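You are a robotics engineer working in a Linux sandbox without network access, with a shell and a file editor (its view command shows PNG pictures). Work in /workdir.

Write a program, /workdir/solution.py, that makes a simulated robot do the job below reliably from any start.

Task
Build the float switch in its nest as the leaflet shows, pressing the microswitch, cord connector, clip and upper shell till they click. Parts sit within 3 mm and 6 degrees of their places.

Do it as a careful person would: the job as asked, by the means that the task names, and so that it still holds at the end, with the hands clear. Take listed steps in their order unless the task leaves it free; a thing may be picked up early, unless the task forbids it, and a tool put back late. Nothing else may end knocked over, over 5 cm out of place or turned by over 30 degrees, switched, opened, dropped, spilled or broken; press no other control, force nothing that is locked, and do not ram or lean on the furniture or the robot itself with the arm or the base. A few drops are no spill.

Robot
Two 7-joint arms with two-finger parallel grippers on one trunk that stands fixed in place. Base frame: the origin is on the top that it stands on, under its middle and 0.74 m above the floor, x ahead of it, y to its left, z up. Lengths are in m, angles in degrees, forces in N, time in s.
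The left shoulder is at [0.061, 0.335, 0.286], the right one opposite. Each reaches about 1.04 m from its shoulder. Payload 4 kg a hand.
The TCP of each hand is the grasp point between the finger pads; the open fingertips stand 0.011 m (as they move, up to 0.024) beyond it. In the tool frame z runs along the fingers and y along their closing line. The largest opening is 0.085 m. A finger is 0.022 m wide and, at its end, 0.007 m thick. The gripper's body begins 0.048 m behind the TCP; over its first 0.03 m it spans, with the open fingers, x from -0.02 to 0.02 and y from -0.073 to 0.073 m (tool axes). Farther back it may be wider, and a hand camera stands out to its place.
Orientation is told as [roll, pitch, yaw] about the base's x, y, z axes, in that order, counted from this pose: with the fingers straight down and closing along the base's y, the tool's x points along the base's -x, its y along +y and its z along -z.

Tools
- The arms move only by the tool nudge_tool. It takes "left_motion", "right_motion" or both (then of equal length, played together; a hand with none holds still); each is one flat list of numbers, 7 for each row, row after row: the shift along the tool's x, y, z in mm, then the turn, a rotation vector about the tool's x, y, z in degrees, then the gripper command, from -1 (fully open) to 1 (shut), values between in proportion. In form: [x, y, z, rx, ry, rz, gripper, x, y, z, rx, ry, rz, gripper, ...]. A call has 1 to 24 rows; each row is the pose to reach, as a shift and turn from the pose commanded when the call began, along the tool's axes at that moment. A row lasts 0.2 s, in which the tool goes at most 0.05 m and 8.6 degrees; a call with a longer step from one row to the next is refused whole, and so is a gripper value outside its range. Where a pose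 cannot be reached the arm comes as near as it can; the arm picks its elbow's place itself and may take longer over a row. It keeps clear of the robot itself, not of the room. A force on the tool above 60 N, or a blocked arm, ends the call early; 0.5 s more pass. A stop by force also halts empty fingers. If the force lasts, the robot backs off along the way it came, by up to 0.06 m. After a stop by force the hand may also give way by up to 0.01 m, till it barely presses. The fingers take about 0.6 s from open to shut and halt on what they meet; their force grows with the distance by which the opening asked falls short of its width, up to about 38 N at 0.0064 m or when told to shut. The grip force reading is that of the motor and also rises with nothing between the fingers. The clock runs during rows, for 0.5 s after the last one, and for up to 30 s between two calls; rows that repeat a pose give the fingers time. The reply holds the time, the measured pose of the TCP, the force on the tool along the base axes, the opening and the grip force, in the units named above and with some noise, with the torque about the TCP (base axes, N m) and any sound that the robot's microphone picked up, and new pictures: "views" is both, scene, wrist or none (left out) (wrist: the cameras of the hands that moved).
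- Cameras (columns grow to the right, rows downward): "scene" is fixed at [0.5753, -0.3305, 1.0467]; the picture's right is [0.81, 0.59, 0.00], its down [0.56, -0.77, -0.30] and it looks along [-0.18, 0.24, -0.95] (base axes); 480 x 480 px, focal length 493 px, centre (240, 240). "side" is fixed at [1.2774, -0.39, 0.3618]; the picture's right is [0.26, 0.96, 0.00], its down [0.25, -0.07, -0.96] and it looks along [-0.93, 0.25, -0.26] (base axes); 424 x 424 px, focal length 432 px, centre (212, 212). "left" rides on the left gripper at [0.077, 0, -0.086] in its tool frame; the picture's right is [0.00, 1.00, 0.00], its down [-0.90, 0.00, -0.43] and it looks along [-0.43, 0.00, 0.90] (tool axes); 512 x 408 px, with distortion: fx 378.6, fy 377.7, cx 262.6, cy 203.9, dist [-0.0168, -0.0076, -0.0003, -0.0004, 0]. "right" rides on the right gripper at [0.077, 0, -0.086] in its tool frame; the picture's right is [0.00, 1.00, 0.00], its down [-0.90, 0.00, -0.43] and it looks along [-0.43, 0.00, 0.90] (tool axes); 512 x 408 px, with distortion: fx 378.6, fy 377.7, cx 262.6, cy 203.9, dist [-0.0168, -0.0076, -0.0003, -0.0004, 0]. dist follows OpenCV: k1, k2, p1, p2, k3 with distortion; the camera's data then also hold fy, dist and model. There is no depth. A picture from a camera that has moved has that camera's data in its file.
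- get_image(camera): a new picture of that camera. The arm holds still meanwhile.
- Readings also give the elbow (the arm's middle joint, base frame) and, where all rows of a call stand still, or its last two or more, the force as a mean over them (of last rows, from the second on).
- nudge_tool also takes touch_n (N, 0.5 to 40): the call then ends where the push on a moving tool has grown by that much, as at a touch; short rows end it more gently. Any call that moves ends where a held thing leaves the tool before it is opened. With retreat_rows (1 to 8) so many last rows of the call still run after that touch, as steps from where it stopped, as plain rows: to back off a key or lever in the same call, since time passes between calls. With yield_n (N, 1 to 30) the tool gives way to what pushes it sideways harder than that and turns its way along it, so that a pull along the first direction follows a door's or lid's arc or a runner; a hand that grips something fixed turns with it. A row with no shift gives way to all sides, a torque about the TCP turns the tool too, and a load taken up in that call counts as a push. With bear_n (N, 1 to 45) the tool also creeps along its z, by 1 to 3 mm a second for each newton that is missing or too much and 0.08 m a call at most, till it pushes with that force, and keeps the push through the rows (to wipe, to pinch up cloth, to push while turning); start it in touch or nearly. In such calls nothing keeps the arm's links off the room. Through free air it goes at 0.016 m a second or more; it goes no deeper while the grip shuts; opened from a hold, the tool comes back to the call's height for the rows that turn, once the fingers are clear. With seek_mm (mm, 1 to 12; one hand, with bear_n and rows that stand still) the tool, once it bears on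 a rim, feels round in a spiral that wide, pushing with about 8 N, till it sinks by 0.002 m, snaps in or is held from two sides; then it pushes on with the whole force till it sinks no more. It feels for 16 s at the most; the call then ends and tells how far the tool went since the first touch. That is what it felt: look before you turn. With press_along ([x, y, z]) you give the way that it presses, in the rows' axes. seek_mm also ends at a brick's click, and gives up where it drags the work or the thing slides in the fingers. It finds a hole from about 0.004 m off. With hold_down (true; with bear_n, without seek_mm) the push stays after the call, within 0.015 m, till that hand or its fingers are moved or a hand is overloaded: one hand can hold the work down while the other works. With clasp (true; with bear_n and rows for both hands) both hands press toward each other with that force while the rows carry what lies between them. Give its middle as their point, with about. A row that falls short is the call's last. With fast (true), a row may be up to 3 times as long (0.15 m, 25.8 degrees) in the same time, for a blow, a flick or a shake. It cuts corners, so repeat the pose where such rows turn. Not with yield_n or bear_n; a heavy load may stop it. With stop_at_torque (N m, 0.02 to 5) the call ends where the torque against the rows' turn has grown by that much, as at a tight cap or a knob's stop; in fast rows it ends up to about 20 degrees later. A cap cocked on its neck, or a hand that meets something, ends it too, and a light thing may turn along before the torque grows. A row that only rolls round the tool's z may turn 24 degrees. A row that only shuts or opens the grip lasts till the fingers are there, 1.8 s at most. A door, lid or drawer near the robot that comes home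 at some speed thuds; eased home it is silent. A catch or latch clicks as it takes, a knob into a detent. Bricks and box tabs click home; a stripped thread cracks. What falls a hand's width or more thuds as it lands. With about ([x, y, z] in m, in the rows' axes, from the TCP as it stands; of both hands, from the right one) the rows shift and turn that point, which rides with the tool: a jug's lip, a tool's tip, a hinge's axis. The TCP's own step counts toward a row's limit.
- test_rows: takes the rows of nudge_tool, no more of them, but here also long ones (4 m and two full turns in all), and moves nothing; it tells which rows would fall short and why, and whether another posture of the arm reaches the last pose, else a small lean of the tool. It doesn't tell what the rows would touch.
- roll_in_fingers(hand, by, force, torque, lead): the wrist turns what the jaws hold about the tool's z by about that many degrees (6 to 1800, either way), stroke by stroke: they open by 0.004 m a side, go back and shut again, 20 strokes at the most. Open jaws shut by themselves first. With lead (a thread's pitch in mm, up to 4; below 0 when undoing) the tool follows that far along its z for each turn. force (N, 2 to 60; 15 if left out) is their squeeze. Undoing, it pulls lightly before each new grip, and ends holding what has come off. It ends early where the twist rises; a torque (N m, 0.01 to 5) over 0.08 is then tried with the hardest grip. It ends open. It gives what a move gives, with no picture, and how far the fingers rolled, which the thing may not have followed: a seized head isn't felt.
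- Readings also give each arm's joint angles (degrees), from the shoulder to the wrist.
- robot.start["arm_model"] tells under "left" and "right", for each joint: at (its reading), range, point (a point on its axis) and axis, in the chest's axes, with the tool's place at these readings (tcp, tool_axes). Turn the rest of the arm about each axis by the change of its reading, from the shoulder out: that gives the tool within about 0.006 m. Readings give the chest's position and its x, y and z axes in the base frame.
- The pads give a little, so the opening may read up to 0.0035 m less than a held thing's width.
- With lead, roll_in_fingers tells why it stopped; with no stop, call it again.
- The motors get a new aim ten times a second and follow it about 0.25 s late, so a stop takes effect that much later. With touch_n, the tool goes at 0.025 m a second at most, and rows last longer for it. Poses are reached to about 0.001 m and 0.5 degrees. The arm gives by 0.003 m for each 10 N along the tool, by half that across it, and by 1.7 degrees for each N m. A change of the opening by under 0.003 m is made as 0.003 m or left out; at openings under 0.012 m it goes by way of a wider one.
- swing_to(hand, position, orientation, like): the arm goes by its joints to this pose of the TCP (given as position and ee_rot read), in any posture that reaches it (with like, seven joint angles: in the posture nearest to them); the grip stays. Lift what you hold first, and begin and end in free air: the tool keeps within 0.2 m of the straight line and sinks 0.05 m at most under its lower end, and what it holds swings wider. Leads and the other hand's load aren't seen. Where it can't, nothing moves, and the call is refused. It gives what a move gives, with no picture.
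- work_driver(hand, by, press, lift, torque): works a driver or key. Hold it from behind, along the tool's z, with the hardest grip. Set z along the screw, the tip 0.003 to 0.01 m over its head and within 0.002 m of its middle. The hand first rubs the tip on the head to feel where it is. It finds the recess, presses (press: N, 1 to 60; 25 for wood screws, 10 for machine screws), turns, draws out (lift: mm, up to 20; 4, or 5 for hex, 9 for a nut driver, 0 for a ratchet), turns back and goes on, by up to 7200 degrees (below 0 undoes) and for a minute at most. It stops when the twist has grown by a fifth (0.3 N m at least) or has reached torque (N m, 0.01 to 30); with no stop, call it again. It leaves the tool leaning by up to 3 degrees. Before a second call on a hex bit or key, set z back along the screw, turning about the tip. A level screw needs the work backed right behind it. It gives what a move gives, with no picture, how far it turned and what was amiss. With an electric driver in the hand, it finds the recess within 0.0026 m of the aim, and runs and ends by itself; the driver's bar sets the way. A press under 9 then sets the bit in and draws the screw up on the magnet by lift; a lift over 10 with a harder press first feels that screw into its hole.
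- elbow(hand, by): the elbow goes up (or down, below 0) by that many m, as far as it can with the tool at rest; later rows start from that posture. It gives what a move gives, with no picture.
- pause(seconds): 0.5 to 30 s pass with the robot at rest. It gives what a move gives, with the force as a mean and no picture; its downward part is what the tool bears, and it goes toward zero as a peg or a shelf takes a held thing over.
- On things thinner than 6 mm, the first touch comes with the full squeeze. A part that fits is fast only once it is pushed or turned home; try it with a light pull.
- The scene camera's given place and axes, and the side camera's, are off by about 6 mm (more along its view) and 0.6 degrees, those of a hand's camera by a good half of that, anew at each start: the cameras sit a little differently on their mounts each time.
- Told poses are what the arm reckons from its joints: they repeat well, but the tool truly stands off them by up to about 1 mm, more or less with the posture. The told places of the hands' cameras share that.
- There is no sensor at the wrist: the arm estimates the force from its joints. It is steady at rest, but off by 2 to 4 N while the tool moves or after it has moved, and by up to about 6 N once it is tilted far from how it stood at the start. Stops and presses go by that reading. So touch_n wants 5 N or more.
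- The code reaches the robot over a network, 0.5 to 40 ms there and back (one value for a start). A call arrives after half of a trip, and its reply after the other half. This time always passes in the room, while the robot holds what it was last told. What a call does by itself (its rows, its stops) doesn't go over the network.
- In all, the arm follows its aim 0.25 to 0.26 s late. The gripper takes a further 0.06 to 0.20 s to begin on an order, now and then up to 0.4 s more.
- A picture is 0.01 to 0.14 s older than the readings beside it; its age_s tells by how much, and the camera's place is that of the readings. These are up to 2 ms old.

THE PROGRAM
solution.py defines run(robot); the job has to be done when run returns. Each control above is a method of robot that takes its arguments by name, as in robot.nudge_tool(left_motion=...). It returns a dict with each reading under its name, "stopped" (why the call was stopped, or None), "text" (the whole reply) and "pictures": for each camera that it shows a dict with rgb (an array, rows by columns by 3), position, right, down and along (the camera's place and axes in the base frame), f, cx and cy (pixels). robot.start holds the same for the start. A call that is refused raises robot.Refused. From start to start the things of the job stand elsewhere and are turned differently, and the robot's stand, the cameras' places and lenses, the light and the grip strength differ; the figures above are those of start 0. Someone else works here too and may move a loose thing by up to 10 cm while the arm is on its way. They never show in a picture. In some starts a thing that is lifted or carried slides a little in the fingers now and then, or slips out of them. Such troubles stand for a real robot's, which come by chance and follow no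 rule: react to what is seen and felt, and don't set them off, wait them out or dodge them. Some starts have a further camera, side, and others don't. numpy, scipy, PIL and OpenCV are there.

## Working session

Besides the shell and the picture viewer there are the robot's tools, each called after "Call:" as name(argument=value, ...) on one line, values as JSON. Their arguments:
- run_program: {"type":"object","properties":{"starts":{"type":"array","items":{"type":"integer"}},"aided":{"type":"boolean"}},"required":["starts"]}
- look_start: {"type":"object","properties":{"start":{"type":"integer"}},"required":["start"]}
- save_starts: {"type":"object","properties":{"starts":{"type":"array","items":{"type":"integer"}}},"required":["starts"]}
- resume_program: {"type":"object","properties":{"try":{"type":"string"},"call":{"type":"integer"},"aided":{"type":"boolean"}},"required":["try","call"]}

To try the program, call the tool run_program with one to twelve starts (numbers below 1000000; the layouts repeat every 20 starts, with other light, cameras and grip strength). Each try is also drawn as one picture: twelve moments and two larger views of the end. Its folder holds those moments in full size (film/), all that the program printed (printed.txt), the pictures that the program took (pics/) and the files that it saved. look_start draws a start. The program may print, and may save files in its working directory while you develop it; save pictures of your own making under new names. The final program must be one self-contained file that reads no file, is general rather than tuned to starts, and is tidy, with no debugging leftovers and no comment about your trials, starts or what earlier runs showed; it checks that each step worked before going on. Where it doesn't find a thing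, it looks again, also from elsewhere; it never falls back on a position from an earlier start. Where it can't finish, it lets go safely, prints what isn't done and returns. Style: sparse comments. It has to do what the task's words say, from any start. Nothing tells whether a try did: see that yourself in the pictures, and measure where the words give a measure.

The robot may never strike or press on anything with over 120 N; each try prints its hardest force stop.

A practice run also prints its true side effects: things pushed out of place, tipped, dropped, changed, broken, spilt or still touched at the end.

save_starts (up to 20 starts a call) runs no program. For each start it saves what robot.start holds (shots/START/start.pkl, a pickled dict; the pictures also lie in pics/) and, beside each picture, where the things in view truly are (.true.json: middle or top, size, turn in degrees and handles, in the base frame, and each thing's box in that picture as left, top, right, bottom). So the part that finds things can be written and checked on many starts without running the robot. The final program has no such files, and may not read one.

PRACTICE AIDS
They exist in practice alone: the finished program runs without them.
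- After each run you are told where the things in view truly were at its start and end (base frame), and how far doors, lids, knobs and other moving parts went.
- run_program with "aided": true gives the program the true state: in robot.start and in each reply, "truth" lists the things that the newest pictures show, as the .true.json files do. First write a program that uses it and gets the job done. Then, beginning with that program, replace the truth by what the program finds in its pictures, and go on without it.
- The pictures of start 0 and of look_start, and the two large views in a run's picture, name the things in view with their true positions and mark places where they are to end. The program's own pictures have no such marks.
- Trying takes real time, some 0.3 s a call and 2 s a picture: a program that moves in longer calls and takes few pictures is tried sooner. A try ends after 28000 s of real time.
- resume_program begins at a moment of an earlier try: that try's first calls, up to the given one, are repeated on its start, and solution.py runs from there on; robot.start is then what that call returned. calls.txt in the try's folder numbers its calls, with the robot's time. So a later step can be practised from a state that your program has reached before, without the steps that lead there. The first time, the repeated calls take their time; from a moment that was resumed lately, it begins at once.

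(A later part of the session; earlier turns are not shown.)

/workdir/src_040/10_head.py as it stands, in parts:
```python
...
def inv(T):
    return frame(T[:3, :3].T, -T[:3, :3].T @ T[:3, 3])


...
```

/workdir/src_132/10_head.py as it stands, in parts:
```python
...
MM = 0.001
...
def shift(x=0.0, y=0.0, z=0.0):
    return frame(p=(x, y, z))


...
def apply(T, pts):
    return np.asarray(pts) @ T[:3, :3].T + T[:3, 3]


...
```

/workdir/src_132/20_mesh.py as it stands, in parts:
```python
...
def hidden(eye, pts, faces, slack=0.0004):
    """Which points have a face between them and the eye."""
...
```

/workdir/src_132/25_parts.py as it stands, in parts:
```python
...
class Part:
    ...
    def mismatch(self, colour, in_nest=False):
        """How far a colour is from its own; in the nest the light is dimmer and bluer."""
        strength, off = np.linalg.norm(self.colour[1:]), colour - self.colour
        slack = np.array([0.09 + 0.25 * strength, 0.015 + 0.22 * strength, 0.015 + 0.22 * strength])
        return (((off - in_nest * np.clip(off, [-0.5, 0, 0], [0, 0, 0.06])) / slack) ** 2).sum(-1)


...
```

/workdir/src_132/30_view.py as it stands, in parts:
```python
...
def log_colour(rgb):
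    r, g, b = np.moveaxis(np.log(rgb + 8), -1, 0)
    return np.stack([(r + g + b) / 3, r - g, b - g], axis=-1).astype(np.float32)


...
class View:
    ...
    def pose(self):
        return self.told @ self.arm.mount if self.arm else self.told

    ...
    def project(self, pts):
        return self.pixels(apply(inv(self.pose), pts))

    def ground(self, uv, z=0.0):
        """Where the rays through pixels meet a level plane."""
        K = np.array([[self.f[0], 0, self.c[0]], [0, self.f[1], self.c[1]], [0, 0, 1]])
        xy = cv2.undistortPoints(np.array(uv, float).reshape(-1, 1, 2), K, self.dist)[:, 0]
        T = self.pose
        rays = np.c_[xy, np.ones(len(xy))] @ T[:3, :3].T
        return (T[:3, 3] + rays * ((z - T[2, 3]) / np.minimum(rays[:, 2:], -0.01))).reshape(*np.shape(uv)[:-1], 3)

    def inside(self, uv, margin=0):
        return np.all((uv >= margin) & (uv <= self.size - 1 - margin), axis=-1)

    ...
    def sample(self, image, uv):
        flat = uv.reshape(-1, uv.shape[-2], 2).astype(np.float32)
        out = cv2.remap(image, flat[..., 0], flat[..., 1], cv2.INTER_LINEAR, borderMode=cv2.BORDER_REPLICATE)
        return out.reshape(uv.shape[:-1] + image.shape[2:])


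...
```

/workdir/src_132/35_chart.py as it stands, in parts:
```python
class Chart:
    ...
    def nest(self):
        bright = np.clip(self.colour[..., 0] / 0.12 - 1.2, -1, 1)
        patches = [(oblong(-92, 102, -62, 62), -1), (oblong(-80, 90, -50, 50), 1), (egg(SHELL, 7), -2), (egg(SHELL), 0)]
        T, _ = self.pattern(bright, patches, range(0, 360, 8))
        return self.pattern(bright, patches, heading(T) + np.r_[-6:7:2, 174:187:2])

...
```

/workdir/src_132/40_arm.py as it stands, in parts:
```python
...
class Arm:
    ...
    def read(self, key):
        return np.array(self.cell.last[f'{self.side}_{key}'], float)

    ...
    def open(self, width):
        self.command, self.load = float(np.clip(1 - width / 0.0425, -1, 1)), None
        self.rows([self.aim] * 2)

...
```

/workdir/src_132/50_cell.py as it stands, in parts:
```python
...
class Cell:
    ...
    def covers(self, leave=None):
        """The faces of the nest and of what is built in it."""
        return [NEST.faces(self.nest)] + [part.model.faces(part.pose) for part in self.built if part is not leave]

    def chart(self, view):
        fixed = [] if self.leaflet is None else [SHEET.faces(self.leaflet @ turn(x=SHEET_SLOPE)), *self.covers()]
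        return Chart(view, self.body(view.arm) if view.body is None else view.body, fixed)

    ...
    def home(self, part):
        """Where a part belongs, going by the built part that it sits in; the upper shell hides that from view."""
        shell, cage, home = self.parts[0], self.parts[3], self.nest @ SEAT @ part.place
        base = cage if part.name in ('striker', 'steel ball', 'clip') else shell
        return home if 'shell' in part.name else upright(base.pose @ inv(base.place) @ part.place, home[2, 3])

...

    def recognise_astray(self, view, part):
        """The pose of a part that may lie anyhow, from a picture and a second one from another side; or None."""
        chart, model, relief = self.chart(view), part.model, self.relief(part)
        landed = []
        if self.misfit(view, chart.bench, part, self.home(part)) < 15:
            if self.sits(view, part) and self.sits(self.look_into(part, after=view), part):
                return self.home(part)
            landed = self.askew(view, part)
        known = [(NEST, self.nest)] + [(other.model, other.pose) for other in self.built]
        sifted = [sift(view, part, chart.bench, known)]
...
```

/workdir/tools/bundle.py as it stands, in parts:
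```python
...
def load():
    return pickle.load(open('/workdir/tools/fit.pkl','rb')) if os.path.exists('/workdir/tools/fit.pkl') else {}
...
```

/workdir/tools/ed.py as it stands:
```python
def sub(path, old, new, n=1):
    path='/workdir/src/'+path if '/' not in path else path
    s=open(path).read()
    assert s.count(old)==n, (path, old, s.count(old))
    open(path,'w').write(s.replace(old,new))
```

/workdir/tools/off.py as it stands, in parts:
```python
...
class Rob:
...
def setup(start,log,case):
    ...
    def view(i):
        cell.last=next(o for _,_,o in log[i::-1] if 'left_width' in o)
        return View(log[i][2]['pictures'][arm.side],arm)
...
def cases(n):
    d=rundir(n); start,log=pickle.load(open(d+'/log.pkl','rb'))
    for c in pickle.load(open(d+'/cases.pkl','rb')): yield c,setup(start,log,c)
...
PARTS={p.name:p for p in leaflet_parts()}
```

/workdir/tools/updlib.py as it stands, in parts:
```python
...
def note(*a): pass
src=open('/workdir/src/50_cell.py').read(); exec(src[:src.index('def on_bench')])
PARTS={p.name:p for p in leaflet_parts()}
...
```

View /workdir/view/a.png

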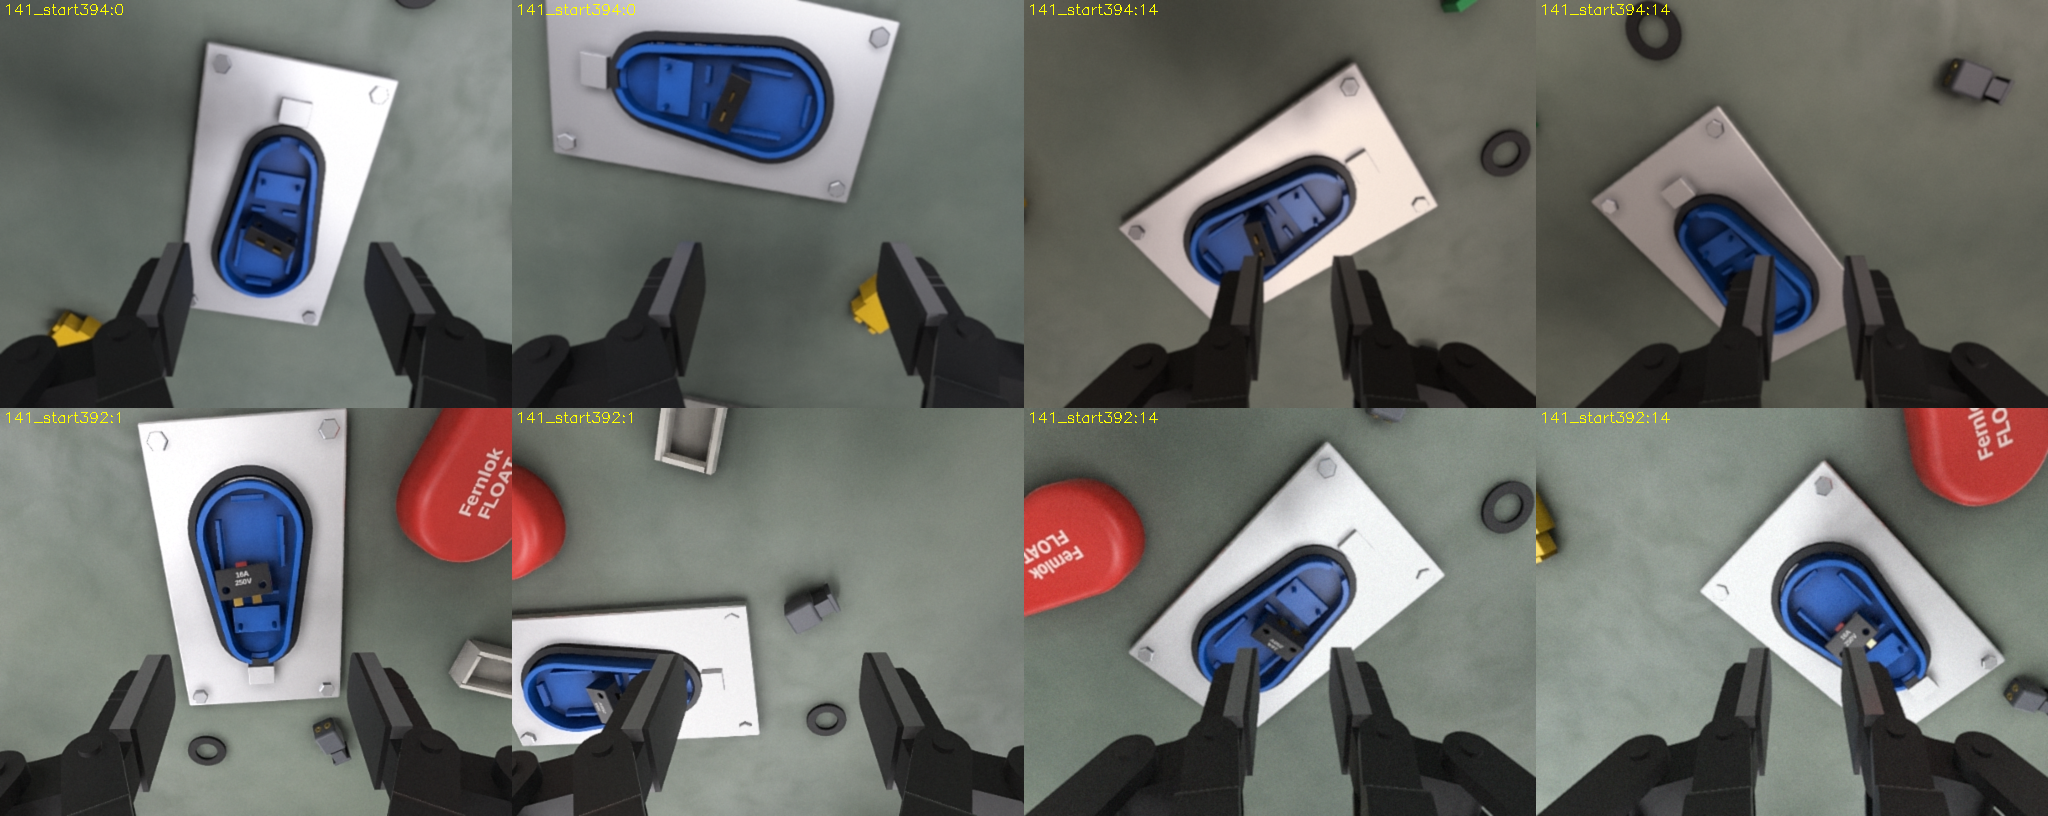

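```bash
cd /workdir && sed -n 1,300p src/30_view.py; cat src/35_chart.py
```

```text
# ---------------------------------------------------------------- pictures

FLAT = (4, 4, 0.5, 0.1, 0.1, 8)
CHANCE = 0.2


def log_colour(rgb):
    r, g, b = np.moveaxis(np.log(rgb + 8), -1, 0)
    return np.stack([(r + g + b) / 3, r - g, b - g], axis=-1).astype(np.float32)


def bench_colour(colours):
    """The bench is the greenest large surface in a picture."""
    if len(colours) < 50:
        return np.zeros(3, np.float32)
    grey = colours[:, 1] + colours[:, 2]
    bench = np.median(colours[grey <= np.percentile(grey, 50)], axis=0)
    off = np.linalg.norm(colours[:, 1:] - bench[1:], axis=1)
    return np.median(colours[off <= max(0.05, off.min())], axis=0)


def told_pose(picture):
    axes = np.array([picture['right'], picture['down'], picture['along']], float).T
    return frame(Rotation.from_matrix(axes).as_matrix(), picture['position'])


class View:
    """A picture with its camera; a hand camera's pose follows its arm's calibration."""

    def __init__(self, picture, arm=None):
        self.told = shift(z=arm.lift) @ told_pose(picture) @ arm.stray if arm else told_pose(picture)
        self.arm, self.body = arm, None
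        self.f = np.array([picture['f'], picture.get('fy', picture['f'])], float)
        self.c = np.array([picture['cx'], picture['cy']], float) - (0 if arm else 0.5)
        self.dist = np.array(picture.get('dist', np.zeros(5)), float)
        self.rgb = np.asarray(picture['rgb'])[..., :3].astype(np.float32)
        self.size = np.array(self.rgb.shape[1::-1])
        light = self.rgb.mean(2)
        r, g, b = self.rgb.transpose(2, 0, 1) / (light + 25)
        tint = cv2.GaussianBlur(np.dstack([r - g, (r + g) / 2 - b]), (0, 0), 0.9)
        shade = cv2.GaussianBlur(2 * np.sqrt((light + 25) / 130), (0, 0), 0.6)
        self.features = np.dstack([shade, 1.3 * tint[..., 0], 0.9 * tint[..., 1]])
        self.tool = self.told @ inv(CAMERA)
        self.fingers = finger_model(arm.width).faces(self.tool) if arm else np.zeros((0, 3, 3))

    @property
    def pose(self):
        return self.told @ self.arm.mount if self.arm else self.told

    def oriented(self):
        """Saturated contrast across eight directions, spread by a pixel or two."""
        gx, gy = (cv2.Sobel(self.features, cv2.CV_32F, *d) / 8 for d in ((1, 0), (0, 1)))
        c = np.array([np.linalg.norm(gx * math.cos(a) + gy * math.sin(a), axis=2) for a in np.arange(8) * np.pi / 8])
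        c = np.maximum(c - 0.5 * np.roll(c, 4, axis=0), 0)
        return np.array([cv2.GaussianBlur(cv2.dilate(m, np.ones((3, 3))), (0, 0), 0.8) for m in c / (c + 0.04)])

    def pixels(self, cam):
        x, y = (cam[..., :2] / np.maximum(cam[..., 2:], 0.01)).T
        k1, k2, p1, p2, k3 = self.dist
        r2 = np.minimum(x * x + y * y, 1.5)
        s = 1 + r2 * (k1 + r2 * (k2 + r2 * k3))
        bent = np.array([x * s + 2 * p1 * x * y + p2 * (r2 + 2 * x * x),
                         y * s + 2 * p2 * x * y + p1 * (r2 + 2 * y * y)])
        return bent.T * self.f + self.c

    def project(self, pts):
        return self.pixels(apply(inv(self.pose), pts))

    def ground(self, uv, z=0.0):
        """Where the rays through pixels meet a level plane."""
        K = np.array([[self.f[0], 0, self.c[0]], [0, self.f[1], self.c[1]], [0, 0, 1]])
        xy = cv2.undistortPoints(np.array(uv, float).reshape(-1, 1, 2), K, self.dist)[:, 0]
        T = self.pose
        rays = np.c_[xy, np.ones(len(xy))] @ T[:3, :3].T
        return (T[:3, 3] + rays * ((z - T[2, 3]) / np.minimum(rays[:, 2:], -0.01))).reshape(*np.shape(uv)[:-1], 3)

    def inside(self, uv, margin=0):
        return np.all((uv >= margin) & (uv <= self.size - 1 - margin), axis=-1)

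    def covered(self, spheres=(), faces=()):
        """A mask of the pixels behind the fingers, some spheres and some triangles."""
        mask = np.zeros(self.size[::-1], np.uint8)
        for *centre, radius in spheres:
            x, y, z = apply(inv(self.pose), centre)
            if z > radius and math.hypot(x, y) < 1.2 * z:
                u, v = self.project([centre])[0]
                cv2.circle(mask, (int(u), int(v)), int(self.f[0] * radius * math.hypot(x, y, z) / z ** 2), 1, -1)
        triangles = np.vstack([self.fingers, *faces])
        cam = apply(inv(self.pose), triangles.reshape(-1, 3))
        uv = np.clip(self.pixels(cam), -3000, 3000).reshape(-1, 3, 2)
        for corners in uv[(cam[:, 2].reshape(-1, 3) > 0.01).all(1)]:
            cv2.fillConvexPoly(mask, np.round(corners).astype(np.int32), 1)
        return cv2.dilate(mask, np.ones((3, 3))).astype(np.float32)

    def sample(self, image, uv):
        flat = uv.reshape(-1, uv.shape[-2], 2).astype(np.float32)
        out = cv2.remap(image, flat[..., 0], flat[..., 1], cv2.INTER_LINEAR, borderMode=cv2.BORDER_REPLICATE)
        return out.reshape(uv.shape[:-1] + image.shape[2:])


class Edges:
    """A model's visible edge points in one view, with the picture's contrast across each."""
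    STEP = 0.5

    def __init__(self, view, model, T, reach, others=(), spacing=3.5):
        self.view, self.reach = view, reach
        eye = view.pose[:3, 3]
        local_eye = apply(inv(T), eye)
        self.scale = np.linalg.norm(local_eye - model.middle) / view.f[0]
        local, along = model.outline(local_eye, spacing * self.scale)
        pts = apply(T, local)
        uv = view.project(pts)
        tangent = unit(view.project(apply(T, local + 1e-4 * along)) - uv)
        normal = tangent[:, ::-1] * [1, -1]
        keep = view.inside(uv, 4) & ~hidden(eye, pts, model.faces(T))
        cover = np.vstack([view.fingers, *others])
        if len(cover) and keep.any():
            across = normal @ view.pose[:3, :2].T * 2.5 * self.scale
            lifted = pts + unit(eye - pts) * 0.001
            keep &= ~(hidden(eye, lifted + across, cover) | hidden(eye, lifted - across, cover))
        self.local, self.uv, self.normal, tangent = local[keep], uv[keep], normal[keep], tangent[keep]
        self.offsets = np.arange(-reach - 1, reach + 1.01, self.STEP)
        self.contrast = np.zeros((len(self.uv), len(self.offsets)))
        if reach and len(self.uv):
            spots = self.uv[:, None] + self.offsets[None, :, None] * self.normal[:, None]
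            profile = np.mean([view.sample(view.features, spots + k * tangent[:, None])
                               for k in (-1.5, -0.5, 0.5, 1.5)], axis=0)
            self.contrast[:, 1:-1] = np.linalg.norm(profile[:, 2:] - profile[:, :-2], axis=2)

    def cells(self):
        """The direction, row and column of each point in the view's oriented contrast."""
        u, v = np.round(self.uv).astype(int).T
        return np.round(np.arctan2(self.normal[:, 1], self.normal[:, 0]) * 8 / np.pi).astype(int) % 8, v, u

    def moved(self, T):
        """How far each point lies along its normal at another pose, in pixels."""
        return ((self.view.project(apply(T, self.local)) - self.uv) * self.normal).sum(1)

    def match(self, spread):
        """The offset of the likeliest contrast peak for each point, and its weight."""
        c = self.contrast
        peak = np.zeros(c.shape, bool)
        peak[:, 2:-2] = (c[:, 2:-2] >= c[:, 1:-3]) & (c[:, 2:-2] > c[:, 3:-1])
        merit = peak * c / (c + 0.1) * np.exp(-0.5 * (self.offsets / spread) ** 2)
        k = np.clip(merit.argmax(1), 1, c.shape[1] - 2)
        i = np.arange(len(c))
        a, b, e = c[i, k - 1], c[i, k], c[i, k + 1]
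        fine = np.clip(0.5 * (a - e) / np.minimum(a - 2 * b + e, -1e-6), -0.5, 0.5)
        return self.offsets[k] + fine * self.STEP, (merit[i, k] > 0) * b ** 2 / (b ** 2 + 0.04 ** 2)


def fit(views, model, T, sigma, anchor=None, others=(), spreads=(3, 2, 1.3, 1, 0.8)):
    """The pose near T that lays a model's edges on the pictures' edges, and the share of them found.

    sigma is how far T may be off (mm and degrees) along and about the anchor's axes.
    """
    anchor = T if anchor is None else anchor
    scale = np.r_[np.multiply(sigma[:3], MM), np.radians(sigma[3:])]
    x, found = np.zeros(6), [0.0]

    def at(x):
        return anchor @ twist(x * scale) @ inv(anchor) @ T

    for spread in spreads:
        H, b, found = np.eye(6), -x, []
        for view in views:
            edges = Edges(view, model, at(x), int(2 * spread + 2), others)
            if len(edges.uv) > 5:
                d, w = edges.match(spread)
                found += list(w * np.exp(-0.5 * (d / 0.7) ** 2))
                w = w / (1 + (d / (0.6 * spread)) ** 2) ** 2
                J = np.array([edges.moved(at(x + 0.01 * u)) for u in np.eye(6)]) / 0.01
                H, b = H + (J * w) @ J.T, b + J @ (w * d)
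        x = x + np.linalg.solve(H, b)
    return at(x), float(np.sum(found) / max(len(found), 25))


def matches(view, model, poses, reach, others=(), level=True):
    """Slides each pose over the picture by up to reach (m), level or square to the view; its best score and place."""
    eye = view.pose[:3, 3]
    r = int(np.clip(reach * view.f[0] / np.linalg.norm(eye - poses[0][:3, 3]), 2, 70))
    windows = np.lib.stride_tricks.sliding_window_view(
        np.pad(view.oriented, ((0, 0), (r, r), (r, r))), (2 * r + 1, 2 * r + 1), axis=(1, 2))
    for T in poses:
        edges = Edges(view, model, T, 0, others, spacing=3 + np.ptp(model.vertices) / 0.04)
        if len(edges.uv) < 8:
            yield -math.inf, T
            continue
        score = (windows[edges.cells()].sum(0) - CHANCE * len(edges.uv)) / math.sqrt(len(edges.uv))
        best = np.array(np.unravel_index(score.argmax(), score.shape))[::-1] - r
        middle = apply(T, model.middle)
        if level:
            by = view.ground(view.project(middle[None]) + best, middle[2])[0] - middle
        else:
            by = view.pose[:3, :2] @ (best / view.f) * ((middle - eye) @ view.pose[:3, 2])
        yield float(score.max()), shift(*by) @ T


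def ranked(hits):
    return sorted(hits, key=lambda hit: -hit[0])


def refine(view, model, T, reach, sigma, others=(), yaws=(0,)):
    """Short searches about a pose, each followed by a fit with sigma along the base's axes; the best of them."""
    hits = matches(view, model, [shift(*T[:3, 3]) @ turn(z=a) @ frame(T[:3, :3]) for a in yaws], reach, others)
    return best_of(fit([view], model, T, sigma, shift(*T[:3, 3]), others) for _, T in hits)


def best_of(results):
    return max(results, key=lambda result: result[1])


def backward(view, part, T, share, others=()):
    """Whether a picture shows a part rather the other way round than in a pose that has some share of its edges."""
    _, turned = fit([view], part.model, T @ part.half_turn, (1.5,) * 6, others=others)
    return len(part.turns) == 1 and turned > share + 0.04


def sift(view, part, bench, known):
    """The view with only the edges that lie near a part's colour and belong to no known model."""
    colour = part.round | (part.mismatch(log_colour(cv2.GaussianBlur(view.rgb, (0, 0), 1)) - bench) < 25)
    taken = np.zeros(view.oriented.shape, bool)
    for model, T in known:
        taken[Edges(view, model, T, 0, spacing=1).cells()] = True
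    sifted = copy.copy(view)
    sifted.oriented = (view.oriented * ndimage.maximum_filter(colour, 7)
                       * ~ndimage.maximum_filter(taken, (3, 5, 5), mode='wrap'))
    return sifted


def stereo(views, model, poses, reach):
    """Each pose moved to where two views agree on it, with its score."""
    eyes = np.array([view.pose[:3, 3] for view in views])
    for (first, A), (second, B) in zip(*(matches(view, model, poses, reach, level=False) for view in views)):
        rays = unit([apply(A, model.middle), apply(B, model.middle)] - eyes)
        a, b = eyes + np.linalg.lstsq(rays.T * [1, -1], eyes[1] - eyes[0], rcond=None)[0][:, None] * rays
        miss = max(0, np.linalg.norm(a - b) / MM - 2)
        yield first + second - miss / 2, shift(*(a + b) / 2 - apply(A, model.middle)) @ A


def tumble(views, part, middle):
    """Poses of a part with its middle near a point, turned anyhow, that two views agree on; the best first."""
    model, rng = part.model, np.random.default_rng(0)
    turns = [T[:3, :3] for T in part.lies()] + list(Rotation.random(1500 * part.small, rng).as_matrix())
    hits = ranked(stereo(views, model, [frame(R, middle - R @ model.middle) for R in turns], 0.016))
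    for spread in np.radians([] if part.round else [9, 6, 3]):
        parents = part.distinct(hits, 12, 15)
        poses = [T @ shift(*model.middle) @ twist(np.r_[0, 0, 0, rng.normal(0, spread, 3)]) @ shift(*-model.middle)
                 for T in parents for _ in range(25)]
        hits = ranked(stereo(views, model, parents + poses, 0.005))
    return part.distinct(hits, 6, 15)


def settle(views, part, T, others):
    """Fits a part that may lie anyhow."""
    sigma = (2, 2, 2) + (0.01 if part.round else 5,) * 3
    return fit(views, part.model, T, sigma, shift(*apply(T, part.model.middle)), others)


def agreement(views, model, T, others):
    """How much some views speak for a pose, and the share of its edges that they show; each may be a little off."""
    counts = [len(Edges(view, model, T, 0, others).uv) for view in views]
    shares = [fit([view], model, T, (1, 1, 0.2, 0.1, 0.1, 0.1), shift(*T[:3, 3]), others)[1] for view in views]
    return np.subtract(shares, CHANCE / 2) @ np.sqrt(counts), np.mean(shares)


def surface_colour(view, model, T, others):
    """The mean colour of a picture where a model would show."""
    faces, eye = model.faces(T), view.pose[:3, 3]
    pts = np.einsum('kc,fcx->kfx', 0.2 + 0.4 * np.eye(3), faces).reshape(-1, 3)
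    areas = np.tile(np.cross(faces[:, 1] - faces[:, 0], faces[:, 2] - faces[:, 0]), (3, 1))
    uv = view.project(pts)
    seen = view.inside(uv) & ~hidden(eye, pts, np.vstack([view.fingers, *others]))
    weights = np.maximum((areas * (eye - pts)).sum(1), 0) * seen
    return weights @ log_colour(view.sample(view.rgb, uv)) / (weights.sum() + 1e-15)


def print_shows(view, T):
    """Above zero if the top of a microswitch in some pose shows its white print, below if it is plain."""
    if unit(view.pose[:3, 3] - T[:3, 3]) @ T[:3, 2] < 0.25:
        return 0
    patches = (np.array(list(itertools.product(range(-6, -1), ys, [10.3]))) * MM
               for ys in (range(-4, 5), (-10, -9, -8, 8, 9, 10)))
    middle, sides = (view.sample(view.rgb, view.project(apply(T, patch))).mean() for patch in patches)
    return math.log((middle + 8) / (sides + 8)) - 0.12


class Chart:
    """A picture laid flat on the bench, as brightness, redness and blueness relative to the bench's own."""
    CELL = 0.002

    def __init__(self, view, spheres, faces=()):
        corners = view.ground(oblong(0, view.size[0], 0, view.size[1]))[:, :2]
        self.origin = np.clip(corners.min(0), (-0.25, -0.9), (1.0, 0.6))
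        far = np.clip(corners.max(0), self.origin + 0.05, (1.1, 0.7))
        x, y = np.meshgrid(*(np.arange(a, b, self.CELL) for a, b in zip(self.origin, far)))
        pts = np.dstack([x, y, np.full(x.shape, 0.009)])
        uv = view.project(pts.reshape(-1, 3)).reshape(*x.shape, 2)
        self.known = view.inside(uv, 2) & (view.sample(view.covered(spheres, faces), uv) == 0)
        coarse = self.CELL * view.f[0] / max(view.pose[2, 3], 0.05)
        rgb = cv2.GaussianBlur(view.rgb, (0, 0), 0.45 * coarse) if coarse > 1.5 else view.rgb
        colour = log_colour(view.sample(rgb, uv))
        bench = bench_colour(colour[self.known])
        plain = self.known & (np.linalg.norm((colour - bench) * [0.08, 1, 1], axis=2) < 0.05)
        self.colour = colour - bench - self.mean(colour - bench, plain, 0.018, 0.02)
        self.odd = np.clip(np.linalg.norm(self.colour * [0.25, 1, 1], axis=2) / 0.05 - 1, 0, 1)
        self.pts, self.bench = pts, bench

    def mean(self, image, where, size, floor=1e-3):
        w = where.astype(np.float32)
        total, weight = (cv2.GaussianBlur(m, (0, 0), size / self.CELL) for m in (image * w[..., None], w))
        return total / (weight + floor)[..., None]

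    def band(self, image, inner, outer):
        """The mean of an image over a ring round each cell, and how much of that ring is in sight."""
        n = int(outer / self.CELL) + 1
        r = np.hypot(*np.mgrid[-n:n + 1, -n:n + 1]) * self.CELL
        kernel = ((r >= inner) & (r <= outer)).astype(np.float32)
        w = self.known.astype(np.float32)[..., None]
        sums = cv2.filter2D(np.dstack([np.atleast_3d(image) * w, w]), -1, kernel / kernel.sum(),
                            borderType=cv2.BORDER_CONSTANT)
        return sums[..., :-1] / (sums[..., -1:] + 1e-3), sums[..., -1]

    def mismatch(self, part, spot):
        """How far the colour at a spot is from a part's."""
        near = self.known & (np.linalg.norm(self.pts[..., :2] - spot[:2], axis=2) < part.core)
        return float(part.mismatch(self.colour[near].mean(0))) if near.any() else math.inf

    def spots(self, part):
        """Places that look like a part, as (misfit, position), the likeliest first."""
        core, seen = self.band(self.colour, 0, part.core)
        around, seen_around = self.band(self.odd, part.radius + 0.004, part.radius + 0.01)
        misfit = part.mismatch(core) + (4 * around[..., 0]) ** 2 + 6 * (1 - seen) + 2 * (1 - seen_around)
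        misfit = cv2.GaussianBlur(np.where(seen > 0.3, misfit, 50).astype(np.float32), (0, 0), 0.6)
        lowest = (misfit == ndimage.minimum_filter(misfit, int(2 * part.radius / self.CELL) + 7)) & (misfit < 16)
        found = []
        for row, column in zip(*np.nonzero(lowest)):
            n = int(part.radius / self.CELL)
            near = np.s_[max(row - n, 0):row + n + 1, max(column - n, 0):column + n + 1]
            w = np.exp((misfit[row, column] - misfit[near]) / 3)
            found.append((float(misfit[row, column]), np.tensordot(w, self.pts[near]) / w.sum() * [1, 1, 0]))
        return sorted(found, key=lambda spot: spot[0])

    def pattern(self, image, patches, yaws, allowed=lambda pts, yaw: True):
        """Where weighted polygons (mm) best match an image: a pose and a score."""
        image = cv2.blur((image * self.known).astype(np.float32), (2, 2))[::2, ::2]
        pts, cell = self.pts[::2, ::2], 2 * self.CELL / MM
        n = int(max(np.linalg.norm(p, axis=1).max() for p, _ in patches) / cell) + 1
        best = (np.eye(4), -1.0)
        for yaw in yaws:
            kernel = np.zeros((4 * (2 * n + 1),) * 2, np.float32)
            for polygon, weight in patches:
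                corners = 4 * (polygon @ turn(z=yaw)[:2, :2].T / cell + n) + 1.5
                cv2.fillPoly(kernel, [np.round(corners).astype(np.int32)], weight)
            kernel = cv2.resize(kernel, (2 * n + 1,) * 2, interpolation=cv2.INTER_AREA)
            score = cv2.filter2D(image, -1, kernel / np.abs(kernel).sum(), borderType=cv2.BORDER_CONSTANT)
            score = score * allowed(pts, yaw)
            if score.max() > best[1]:
                x, y, _ = pts.reshape(-1, 3)[score.argmax()]
                best = (shift(x, y) @ turn(z=yaw), float(score.max()))
        return best

    def nest(self):
        bright = np.clip(self.colour[..., 0] / 0.12 - 1.2, -1, 1)
        patches = [(oblong(-92, 102, -62, 62), -1), (oblong(-80, 90, -50, 50), 1), (egg(SHELL, 7), -2), (egg(SHELL), 0)]
        T, _ = self.pattern(bright, patches, range(0, 360, 8))
        return self.pattern(bright, patches, heading(T) + np.r_[-6:7:2, 174:187:2])

    def leaflet(self, nest):
        """The middle of the leaflet's foot, with +y toward its back. Paper is bright and has dark marks on it."""
        blank = cv2.morphologyEx(self.colour, cv2.MORPH_CLOSE, np.ones((5, 5)))
        marks = self.mean(np.clip((blank - self.colour) / 0.1 - 0.5, 0, 1), self.known & (blank[..., 0] > 0.25), 0.025)
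        paper = np.clip(np.minimum(self.colour / 0.12 - 0.2, marks / 0.025)[..., 0], 0, 2)
        patches = [(oblong(-230, 230, -25, 15), -1), (oblong(-210, 210, 0, 15), 1.7)]

        def faces_nest(pts, yaw):
            across, depth = np.moveaxis((pts - nest[:3, 3]) @ turn(z=yaw)[:3, :2], 2, 0)
            return (0.06 < depth) & (depth < 0.45) & (np.abs(across) < 0.35)

        T, _ = self.pattern(paper, patches, range(0, 360, 4), faces_nest)
        return self.pattern(paper, patches, heading(T) + np.arange(-3, 4), faces_nest)
```

```bash
cd /workdir && python3 tools/cases.py 141_start394:0 141_start392:1 v 2>&1 | cut -c1-200
```

```text
141_start394:0 microswitch visible z22 None 19s
        guesses microswitch [3.25 3.24 3.24 3.23 3.19 3.16 3.12 3.08]
           judge score -0.89 share 0.0 colour 13.65 1.0 [383.4   0.5  11.2] yaw -27.33 lean 90.0
           judge score -0.82 share 0.0 colour 10.89 1.0 [385.7  -0.3  13.8] yaw -173.56 lean 90.0
           judge score -0.9 share 0.0 colour 9.66 1.0 [385.7  -0.1  13.4] yaw 179.43 lean 90.0
           judge score -0.8 share 0.0 colour 13.65 1.0 [386.6   0.3  13.9] yaw 5.52 lean 90.0
           judge score -0.85 share 0.0 colour 11.11 1.0 [383.5   0.8  11.2] yaw -73.58 lean 90.0
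           judge score -0.26 share 0.0 colour 11.75 1.0 [ 486.2 -121.4   13.9] yaw 41.62 lean 90.0
           judge score -0.87 share 0.01 colour 13.65 1.0 [461.8   7.3  13.8] yaw 6.07 lean 90.0
           judge score -0.47 share 0.0 colour 13.65 0.7 [394.    9.8  33.8] yaw 62.4 lean 96.97
           judge score -0.31 share 0.0 colour 13.65 0.7 [399.9   9.5  46.5] yaw -22.84 lean 71.58
           judge score -0.02 share 0.05 colour 13.65 0.9 [412.4   5.2  50.5] yaw 88.81 lean 47.66
           judge score -0.29 share 0.0 colour 13.65 0.7 [400.6   9.4  47. ] yaw -44.03 lean 86.48
           judge score -0.17 share 0.03 colour 13.65 0.7 [405.9   8.1  45.4] yaw 37.49 lean 112.35
           judge score -0.26 share 0.0 colour 13.65 0.7 [398.4  11.   46.8] yaw -85.46 lean 99.8
           judge score 0.44 share 0.08 colour 1.34 0.9 [465.   -0.2  18.5] yaw 151.42 lean 108.43
           judge score -0.28 share 0.04 colour 1.34 0.9 [472.8  -2.3  31.2] yaw 157.41 lean 110.77
           judge score -0.13 share 0.03 colour 13.65 0.9 [433.2   7.2 -35.8] yaw 161.81 lean 37.86
           judge score -0.17 share 0.0 colour 13.65 0.9 [430.2   9.  -42.1] yaw 171.19 lean 54.69
           judge score -0.38 share 0.04 colour 1.34 0.9 [464.6   2.8  12.4] yaw 144.43 lean 105.13
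           judge score 0.0 share 0.0 colour 13.65 0.9 [431.9   7.2 -38.8] yaw 176.54 lean 42.78
        astray microswitch score 0.4 share 0.08 [465.   -0.2  18.5] yaw 151.42 lean 108.43 
141_start392:1 microswitch visible z19 None 19s
        guesses microswitch [4.04 3.76 3.56 3.55 3.55 3.52 3.47 3.46]
           judge score 1.12 share 0.18 colour 10.44 1.0 [ 354.1 -270.9   13.3] yaw -74.92 lean 90.0
           judge score 1.41 share 0.2 colour 7.97 1.0 [ 352.2 -263.6   11.2] yaw -72.89 lean 90.0
           judge score 2.03 share 0.23 colour 4.8 1.0 [ 257.5 -279.2    8.8] yaw -101.18 lean 127.04
           judge score 3.18 share 0.28 colour 5.56 1.0 [ 258.9 -283.3    4.9] yaw 122.31 lean 179.87
           judge score 2.15 share 0.23 colour 5.77 1.0 [ 257.4 -279.4   11.2] yaw 87.49 lean 90.0
           judge score 2.79 share 0.26 colour 6.68 1.0 [ 259.6 -277.3   13.2] yaw 129.71 lean 90.0
           judge score -0.21 share 0.09 colour 11.14 1.0 [ 243.5 -211.2   13.9] yaw 49.2 lean 90.0
           judge score -0.3 share 0.07 colour 7.93 1.0 [ 360.9 -223.3   13.9] yaw -66.27 lean 90.0
           judge score 2.23 share 0.23 colour 4.44 1.0 [ 258.2 -276.6   13.5] yaw 18.2 lean 90.0
           judge score 0.83 share 0.15 colour 7.42 1.0 [ 361.7 -224.5   13.4] yaw -72.47 lean 90.0
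           judge score 1.07 share 0.2 colour 10.19 1.0 [ 356.8 -217.7   13.8] yaw 118.69 lean 90.0
           judge score 2.8 share 0.25 colour 7.81 1.0 [ 257.7 -283.8    5.3] yaw 68.84 lean 179.87
           judge score 2.82 share 0.26 colour 4.5 1.0 [ 258.9 -287.3    5.2] yaw -78.0 lean 179.87
           judge score 2.3 share 0.23 colour 4.03 1.0 [ 259.1 -281.5   11.7] yaw -179.47 lean 90.0
           judge score 3.18 share 0.28 colour 8.55 0.9 [ 354.9 -280.     8.7] yaw 81.49 lean 97.3
           judge score 2.76 share 0.26 colour 10.7 0.9 [ 351.4 -278.9    5.6] yaw 57.29 lean 114.57
           judge score 3.25 share 0.29 colour 10.09 0.9 [ 354.9 -277.1    9.3] yaw -52.65 lean 94.07
           judge score 3.29 share 0.3 colour 12.36 0.9 [ 354.2 -275.8    8.4] yaw 97.47 lean 77.63
           judge score 2.83 share 0.28 colour 11.13 0.9 [ 352.6 -277.7    7. ] yaw -88.96 lean 65.63
           judge score 3.25 share 0.29 colour 10.71 0.9 [ 357.3 -275.2   13.1] yaw -101.52 lean 83.49
           judge score 4.03 share 0.34 colour 3.78 0.7 [ 259.3 -289.4    4.7] yaw -170.55 lean 135.07
           judge score 3.58 share 0.29 colour 7.66 0.7 [ 254.8 -291.7   -2.5] yaw -132.61 lean 24.35
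           judge score 3.31 share 0.29 colour 7.7 0.7 [ 255.3 -291.2   -0.6] yaw -137.81 lean 37.66
           judge score 3.04 share 0.27 colour 9.51 0.7 [ 255.2 -289.7   -1.9] yaw 53.26 lean 8.38
           judge score 4.13 share 0.32 colour 5.37 0.7 [ 255.4 -289.7    0.3] yaw -140.44 lean 139.54
           judge score 3.88 share 0.32 colour 5.06 0.7 [ 254.5 -292.5   -5.3] yaw 110.45 lean 176.21
        astray microswitch score 3.18 share 0.28 [ 258.9 -283.3    4.9] yaw 122.31 lean 179.87 
```

```bash
cd /workdir && cat src/20_mesh.py | sed -n 1,143p
```

```text
# ---------------------------------------------------------------- shapes (mm)

def loft(rings, closed=False):
    """Vertices and faces of a solid through rings of points that run anticlockwise."""
    rings = np.asarray(rings, float)
    m, n = rings.shape[:2]
    faces = [[k * n + i, k * n + (i + 1) % n, (k + 1) % m * n + (i + 1) % n, (k + 1) % m * n + i]
             for k in range(m if closed else m - 1) for i in range(n)]
    if not closed:
        faces += [list(range(n))[::-1], list(range((m - 1) * n, m * n))]
    return rings.reshape(-1, 3), faces


def level(outline, z):
    return np.c_[outline, np.full(len(outline), z)]


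def oblong(x0, x1, y0, y1):
    return np.array([(x0, y0), (x1, y0), (x1, y1), (x0, y1)], float)


def box(x0, x1, y0, y1, z0, z1):
    outline = oblong(x0, x1, *sorted((y0, y1)))
    return loft([level(outline, z0), level(outline, z1)])


def circle(x, y, r, n=16):
    a = np.arange(n) * 2 * np.pi / n
    return np.c_[x + r * np.cos(a), y + r * np.sin(a)]


def rounded_box(x0, x1, y0, y1, z0, z1, r):
    a = np.radians(np.arange(4) * 30)
    corners = oblong(x0 + r, x1 - r, y0 + r, y1 - r)

    def outline(s):
        return np.vstack([c + s * np.c_[np.cos(a + (k + 2) * np.pi / 2), np.sin(a + (k + 2) * np.pi / 2)]
                          for k, c in enumerate(corners)])
    return loft([level(outline(max(r * np.sin(t), 0.01)), z0 + r - r * np.cos(t)) for t in a]
                + [level(outline(max(r * np.cos(t), 0.01)), z1 - r + r * np.sin(t)) for t in a])


def egg(shape, grow=0.0, notch=0.0):
    """Outline round two circles, from the narrow end; with a notch it is left open there."""
    xa, ra, xb, rb = shape
    flank = math.acos((ra - rb) / (xb - xa))
    ra, rb = ra + grow, rb + grow
    small = np.linspace(math.asin(notch / rb) if notch else flank / 15, flank, 8)
    large = np.linspace(flank, 2 * np.pi - flank, 25)
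    upper = np.c_[xb + rb * np.cos(small), rb * np.sin(small)]
    return np.vstack([upper, np.c_[xa + ra * np.cos(large), ra * np.sin(large)], upper[::-1] * [1, -1]])


def wall(shape, profile, notch=0.0):
    """A profile of (outward offset, height) swept along an egg."""
    rings = np.array([level(egg(shape, g, notch), z) for g, z in profile])
    return loft(rings.transpose(1, 0, 2)[:, ::-1], closed=not notch)


class Model:
    """The faces and edges of some solids; no edge shows at the height of a seam between them."""

    def __init__(self, solids, seam=math.inf):
        vertices, triangles, edges, normals = [], [], [], []
        for v, faces in solids:
            first, sides = sum(map(len, vertices)), {}
            vertices.append(v * MM)
            for f in faces:
                normal = unit(np.cross(v[f], np.roll(v[f], -1, axis=0)).sum(0))
                triangles += [(first + f[0], first + a, first + b) for a, b in zip(f[1:], f[2:])]
                for a, b in zip(f, f[1:] + f[:1]):
                    sides.setdefault((first + min(a, b), first + max(a, b)), []).append(normal)
            edges += list(sides)
            normals += list(sides.values())
        self.vertices, self.triangles = np.vstack(vertices), np.array(triangles)
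        shown = (self.vertices[np.array(edges), 2] != seam * MM).any(1)
        self.edges, self.normals = np.array(edges)[shown], np.array(normals)[shown]
        self.sharp = (self.normals[:, 0] * self.normals[:, 1]).sum(1) < 0.8
        self.low, self.high = self.vertices.min(0), self.vertices.max(0)
        self.middle = (self.low + self.high) / 2

    def faces(self, T):
        return apply(T, self.vertices)[self.triangles]

    def resting(self, T):
        """It turned as in a pose, but with its middle over the origin and its lowest point at that level."""
        T = frame(T[:3, :3]) @ shift(*-self.middle)
        return shift(z=-apply(T, self.vertices)[:, 2].min()) @ T

    def lies(self):
        """The poses in which it can rest on a level top."""
        planes = ConvexHull(self.vertices).equations
        normals, heights = planes[:, :3], -planes @ np.r_[self.middle, 1]
        overhang = (heights[:, None] * normals @ normals.T - heights).max(1)
        found = []
        for k in np.argsort(heights):
            if overhang[k] < 0.0003 and heights[k] < 0.025 and all(T[2, :3] @ normals[k] > -0.99 for T in found):
                side = unit(np.cross(normals[k], [1, 2, 3]))
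                found.append(self.resting(np.array([side, np.cross(side, normals[k]), -normals[k]])))
        return found

    def outline(self, eye, spacing):
        """Points along the creases and outlines that face the eye, and their directions."""
        a, b = self.vertices[self.edges.T]
        front = np.einsum('eki,ei->ek', self.normals, eye - a) > 0
        live = np.flatnonzero((front[:, 0] != front[:, 1]) | (self.sharp & front.all(1)))
        seen = np.linalg.norm(np.cross(b - a, unit(eye - a))[live], axis=1)
        counts = np.round(seen / spacing + 0.1).astype(int)
        index = np.repeat(live, counts)
        share = np.concatenate([(np.arange(n) + 0.5) / n for n in counts] + [[]])
        return a[index] + share[:, None] * (b - a)[index], unit(b - a)[index]


class MirrorBall(Model):
    """A polished ball shows its outline and, more clearly, the horizon that it mirrors."""

    def __init__(self, radius):
        self.radius = radius * MM
        super().__init__([loft([level(circle(0, 0, radius * math.sin(a), 12), radius * (1 - math.cos(a)))
                                for a in np.linspace(0.1, np.pi - 0.1, 9)])])

    def outline(self, eye, spacing):
        sight = unit(eye - self.middle)
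        side = unit(np.cross(sight, [0.1, 1, 0]))
        ring = circle(0, 0, 1, max(12, int(5 * self.radius / spacing)))
        curves = [ring @ [side, np.cross(sight, side)], unit(sight + level(ring, -0.03))]
        along = [unit(np.roll(c, -1, axis=0) - np.roll(c, 1, axis=0)) for c in curves]
        return self.middle + self.radius * np.vstack(curves), np.vstack(along)


def hidden(eye, pts, faces, slack=0.0004):
    """Which points have a face between them and the eye."""
    a, b, c = (faces - eye).transpose(1, 0, 2)
    normal = np.cross(b - a, c - a)
    offset = (normal * a).sum(1)
    near = offset < 0
    a, b, c, normal, offset = (x[near] for x in (a, b, c, normal, offset))
    reach = np.linalg.norm(pts - eye, axis=1)
    rays = (pts - eye) / reach[:, None]
    inside = (rays @ np.cross(a, b).T < 0) & (rays @ np.cross(b, c).T < 0) & (rays @ np.cross(c, a).T < 0)
    return (inside & ((rays @ normal.T) * (reach - slack)[:, None] < offset)).any(1)
```

```bash
cd /workdir && python3 - <<'EOF'
exec(open('tools/ed.py').read())
sub('50_cell.py', """    def recognise_astray(self, view, part):
""", """    def intruder(self, view, bench, part):
        \"\"\"A rough pose for what has a part's colour where the shell's floor should show, as a list of one or none.\"\"\"
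        shell, grid = self.parts[0], itertools.product(range(-40, 41, 2), range(-14, 15, 2), [4])
        floor = apply(self.home(shell), np.multiply(list(grid), MM))
        uv = view.project(floor)
        seen = view.inside(uv) & ~hidden(view.pose[:3, 3], floor, np.vstack([view.fingers, *self.covers(shell)]))
        odd = uv[seen & (part.mismatch(log_colour(view.sample(view.rgb, uv)) - bench, in_nest=True) < 15)]
        note('intruder', len(odd), seen.sum())  # dbg
        if len(odd) < 25 or shell not in self.built:
            return []
        return [shift(*view.ground(np.median(odd, axis=0), 0.02) - part.model.middle)]

    def recognise_astray(self, view, part):
""")
EOF
cat > tools/t_intr.py <<'EOF'
exec(open('/workdir/tools/off.py').read())
import multiprocessing as mp
def one(d):
    out=[]
    try:
        cs=pickle.load(open(d+'/cases.pkl','rb'))
        if not cs: return out
        start,log=pickle.load(open(d+'/log.pkl','rb'))
    except Exception: return out
    global note
    for k,c in enumerate(cs):
        if not c['truth'] or not c['built']: continue
        try: b,cell,part,v1,v2=setup(start,log,c)
        except Exception as e: continue
        if not v1.inside(v1.project(cell.nest[None,:3,3]))[0]: continue
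        n=[]
        def note(*a):
            if a[0]=='intruder': n.append(a[1:])
        g=cell.intruder(v1,cell.chart(v1).bench,part)
        t=apply(inv(cell.nest),c['truth']['centre'])*1000
        ins=abs(t[0])<48 and abs(t[1])<22
        err=np.linalg.norm((apply(g[0],part.model.middle)-c['truth']['centre'])[:2])*1000 if g else -1
        out.append((part.name,ins,n[0][0],n[0][1],round(err,1),c['found'] is not None,d.split('/')[-1],k))
    return out
cv2.setNumThreads(1)
ds=[d for d in sorted(glob.glob('/workdir/runs/*')) if int(d.split('/')[-1][:3])>=40 and os.path.exists(d+'/cases.pkl')]
with mp.Pool(2) as p: R=sum(p.map(one,ds,1),[])
pickle.dump(R,open('/workdir/view/intr.pkl','wb'))
for name in PARTS:
    a=[r for r in R if r[0]==name and r[1]]; b=[r for r in R if r[0]==name and not r[1]]
    print(name,'inside',len(a),'fires',sum(r[4]>=0 for r in a),'near',sum(0<=r[4]<12 for r in a),'old found',sum(r[5] for r in a),'| outside',len(b),'fires',sum(r[4]>=0 for r in b), 'max n',sorted(r[2] for r in b)[-5:])
EOF
time python3 tools/t_intr.py
```

```text
lower shell inside 0 fires 0 near 0 old found 0 | outside 0 fires 0 max n []
microswitch inside 150 fires 121 near 120 old found 47 | outside 53 fires 0 max n [0, 0, 0, 0, 0]
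cord connector inside 0 fires 0 near 0 old found 0 | outside 47 fires 5 max n [32, 35, 39, 43, 52]
ball cage inside 26 fires 26 near 26 old found 15 | outside 31 fires 1 max n [2, 6, 6, 6, 71]
striker inside 40 fires 0 near 0 old found 13 | outside 23 fires 0 max n [0, 0, 0, 0, 0]
steel ball inside 18 fires 2 near 0 old found 17 | outside 7 fires 0 max n [1, 2, 4, 17, 17]
clip inside 18 fires 12 near 0 old found 5 | outside 16 fires 0 max n [1, 2, 2, 2, 2]
upper shell inside 2 fires 0 near 0 old found 2 | outside 16 fires 0 max n [1, 1, 1, 2, 4]
real	0m46.753s
user	1m14.007s
sys	0m2.880s
```

```bash
cd /workdir && python3 - <<'EOF'
import pickle,collections
R=pickle.load(open('view/intr.pkl','rb'))
for name in ('microswitch','ball cage','clip'):
    print(name)
    by=collections.defaultdict(list)
    for r in R:
        if r[0]==name and r[1]: by[r[6]].append('%d:%d/%d e%.0f%s'%(r[7],r[2],r[3],r[4],'+' if r[5] else ''))
    for k,v in by.items(): print('  ',k,' '.join(v[:9]))
print([r for r in R if not r[1] and r[4]>=0])
EOF
```

```text
microswitch
   042_start108 1:43/615 e1 2:54/615 e2 3:54/615 e2 5:0/355 e-1 6:46/612 e5 8:54/612 e2 9:25/600 e2 10:0/289 e-1 11:0/288 e-1
   042_start63 2:89/615 e3 3:110/615 e2+ 4:98/615 e4 5:118/615 e4+
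   042_start69 2:90/615 e4 3:99/615 e3+
   042_start85 2:54/615 e8 3:77/606 e4+
   136_start402 0:111/615 e2+
   137_start402 0:35/615 e4+
   138_start380 0:49/615 e6+ 1:107/615 e3+ 2:99/615 e2+ 3:107/615 e4+ 4:108/615 e4+ 5:56/615 e6+
   138_start382 0:32/615 e3+
   138_start383 0:80/615 e6+
   138_start384 0:108/615 e4+ 1:109/615 e1+ 2:106/615 e2+
   138_start385 0:102/615 e1+ 1:101/615 e2+
   138_start386 0:102/615 e3+
   138_start387 1:107/609 e3+ 2:108/615 e4+ 3:103/615 e3+
   139_start382 0:108/597 e2+ 1:102/615 e3+ 2:101/615 e2+
   139_start383 0:115/603 e2+
   139_start384 0:102/615 e4+ 1:99/615 e4+ 2:63/615 e10+
   139_start387 0:109/600 e1+ 1:102/611 e2+ 2:95/615 e1+ 3:89/615 e2+ 4:101/615 e2+ 5:101/615 e2+
   139_start388 1:58/615 e8+
   140_start382 0:105/604 e2+
   140_start384 0:82/615 e6+
   140_start387 1:107/595 e2+
   140_start389 0:96/615 e3+
   141_start392 1:99/615 e4 2:61/498 e4 3:111/615 e1 4:62/476 e3 5:60/536 e4 6:108/615 e2 7:3/363 e-1 8:37/408 e4 9:17/347 e-1
   141_start394 0:59/615 e6 1:58/613 e1 2:0/17 e-1 5:27/413 e5 6:0/229 e-1 7:0/12 e-1 9:0/86 e-1 10:57/615 e11 11:1/280 e-1
   141_start397 0:51/615 e3 2:54/615 e4 3:33/278 e3 4:36/428 e1 6:27/564 e5 11:37/542 e1 12:54/615 e3 13:50/615 e1+
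ball cage
   042_start108 23:288/462 e3+
   042_start63 16:320/450 e2+
   042_start69 9:366/447 e2+
   042_start85 8:273/461 e4+
   141_start391 9:313/458 e6+ 10:233/478 e6 11:130/433 e6 14:364/478 e4 17:160/421 e6 23:267/464 e5+ 24:230/483 e6 28:274/485 e6 31:189/350 e8+
   141_start393 11:180/475 e8+
   141_start396 14:219/457 e1 17:241/475 e6 21:99/298 e6+ 22:228/474 e1+ 23:234/478 e7+ 24:235/483 e3+
   141_start397 20:253/447 e6+
clip
   042_start108 26:2/111 e-1 27:15/128 e-1+
   042_start63 21:24/26 e-1+
   141_start391 50:16/139 e-1+
   141_start395 14:13/104 e-1+ 15:35/119 e12 16:51/147 e20 17:57/137 e21 18:67/138 e21 19:66/124 e21 20:61/137 e21 21:66/136 e21 22:53/147 e20
   141_start397 33:6/119 e-1+
[('cord connector', np.False_, 39, np.int64(421), np.float64(18.1), True, '042_start108', 22), ('cord connector', np.False_, 35, np.int64(470), np.float64(107.8), True, '042_start63', 13), ('cord connector', np.False_, 52, np.int64(477), np.float64(116.8), True, '042_start63', 14), ('cord connector', np.False_, 32, np.int64(431), np.float64(16.2), True, '042_start85', 6), ('ball cage', np.False_, 71, np.int64(453), np.float64(23.4), True, '141_start390', 7), ('cord connector', np.False_, 43, np.int64(192), np.float64(107.3), True, '141_start396', 12)]
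```

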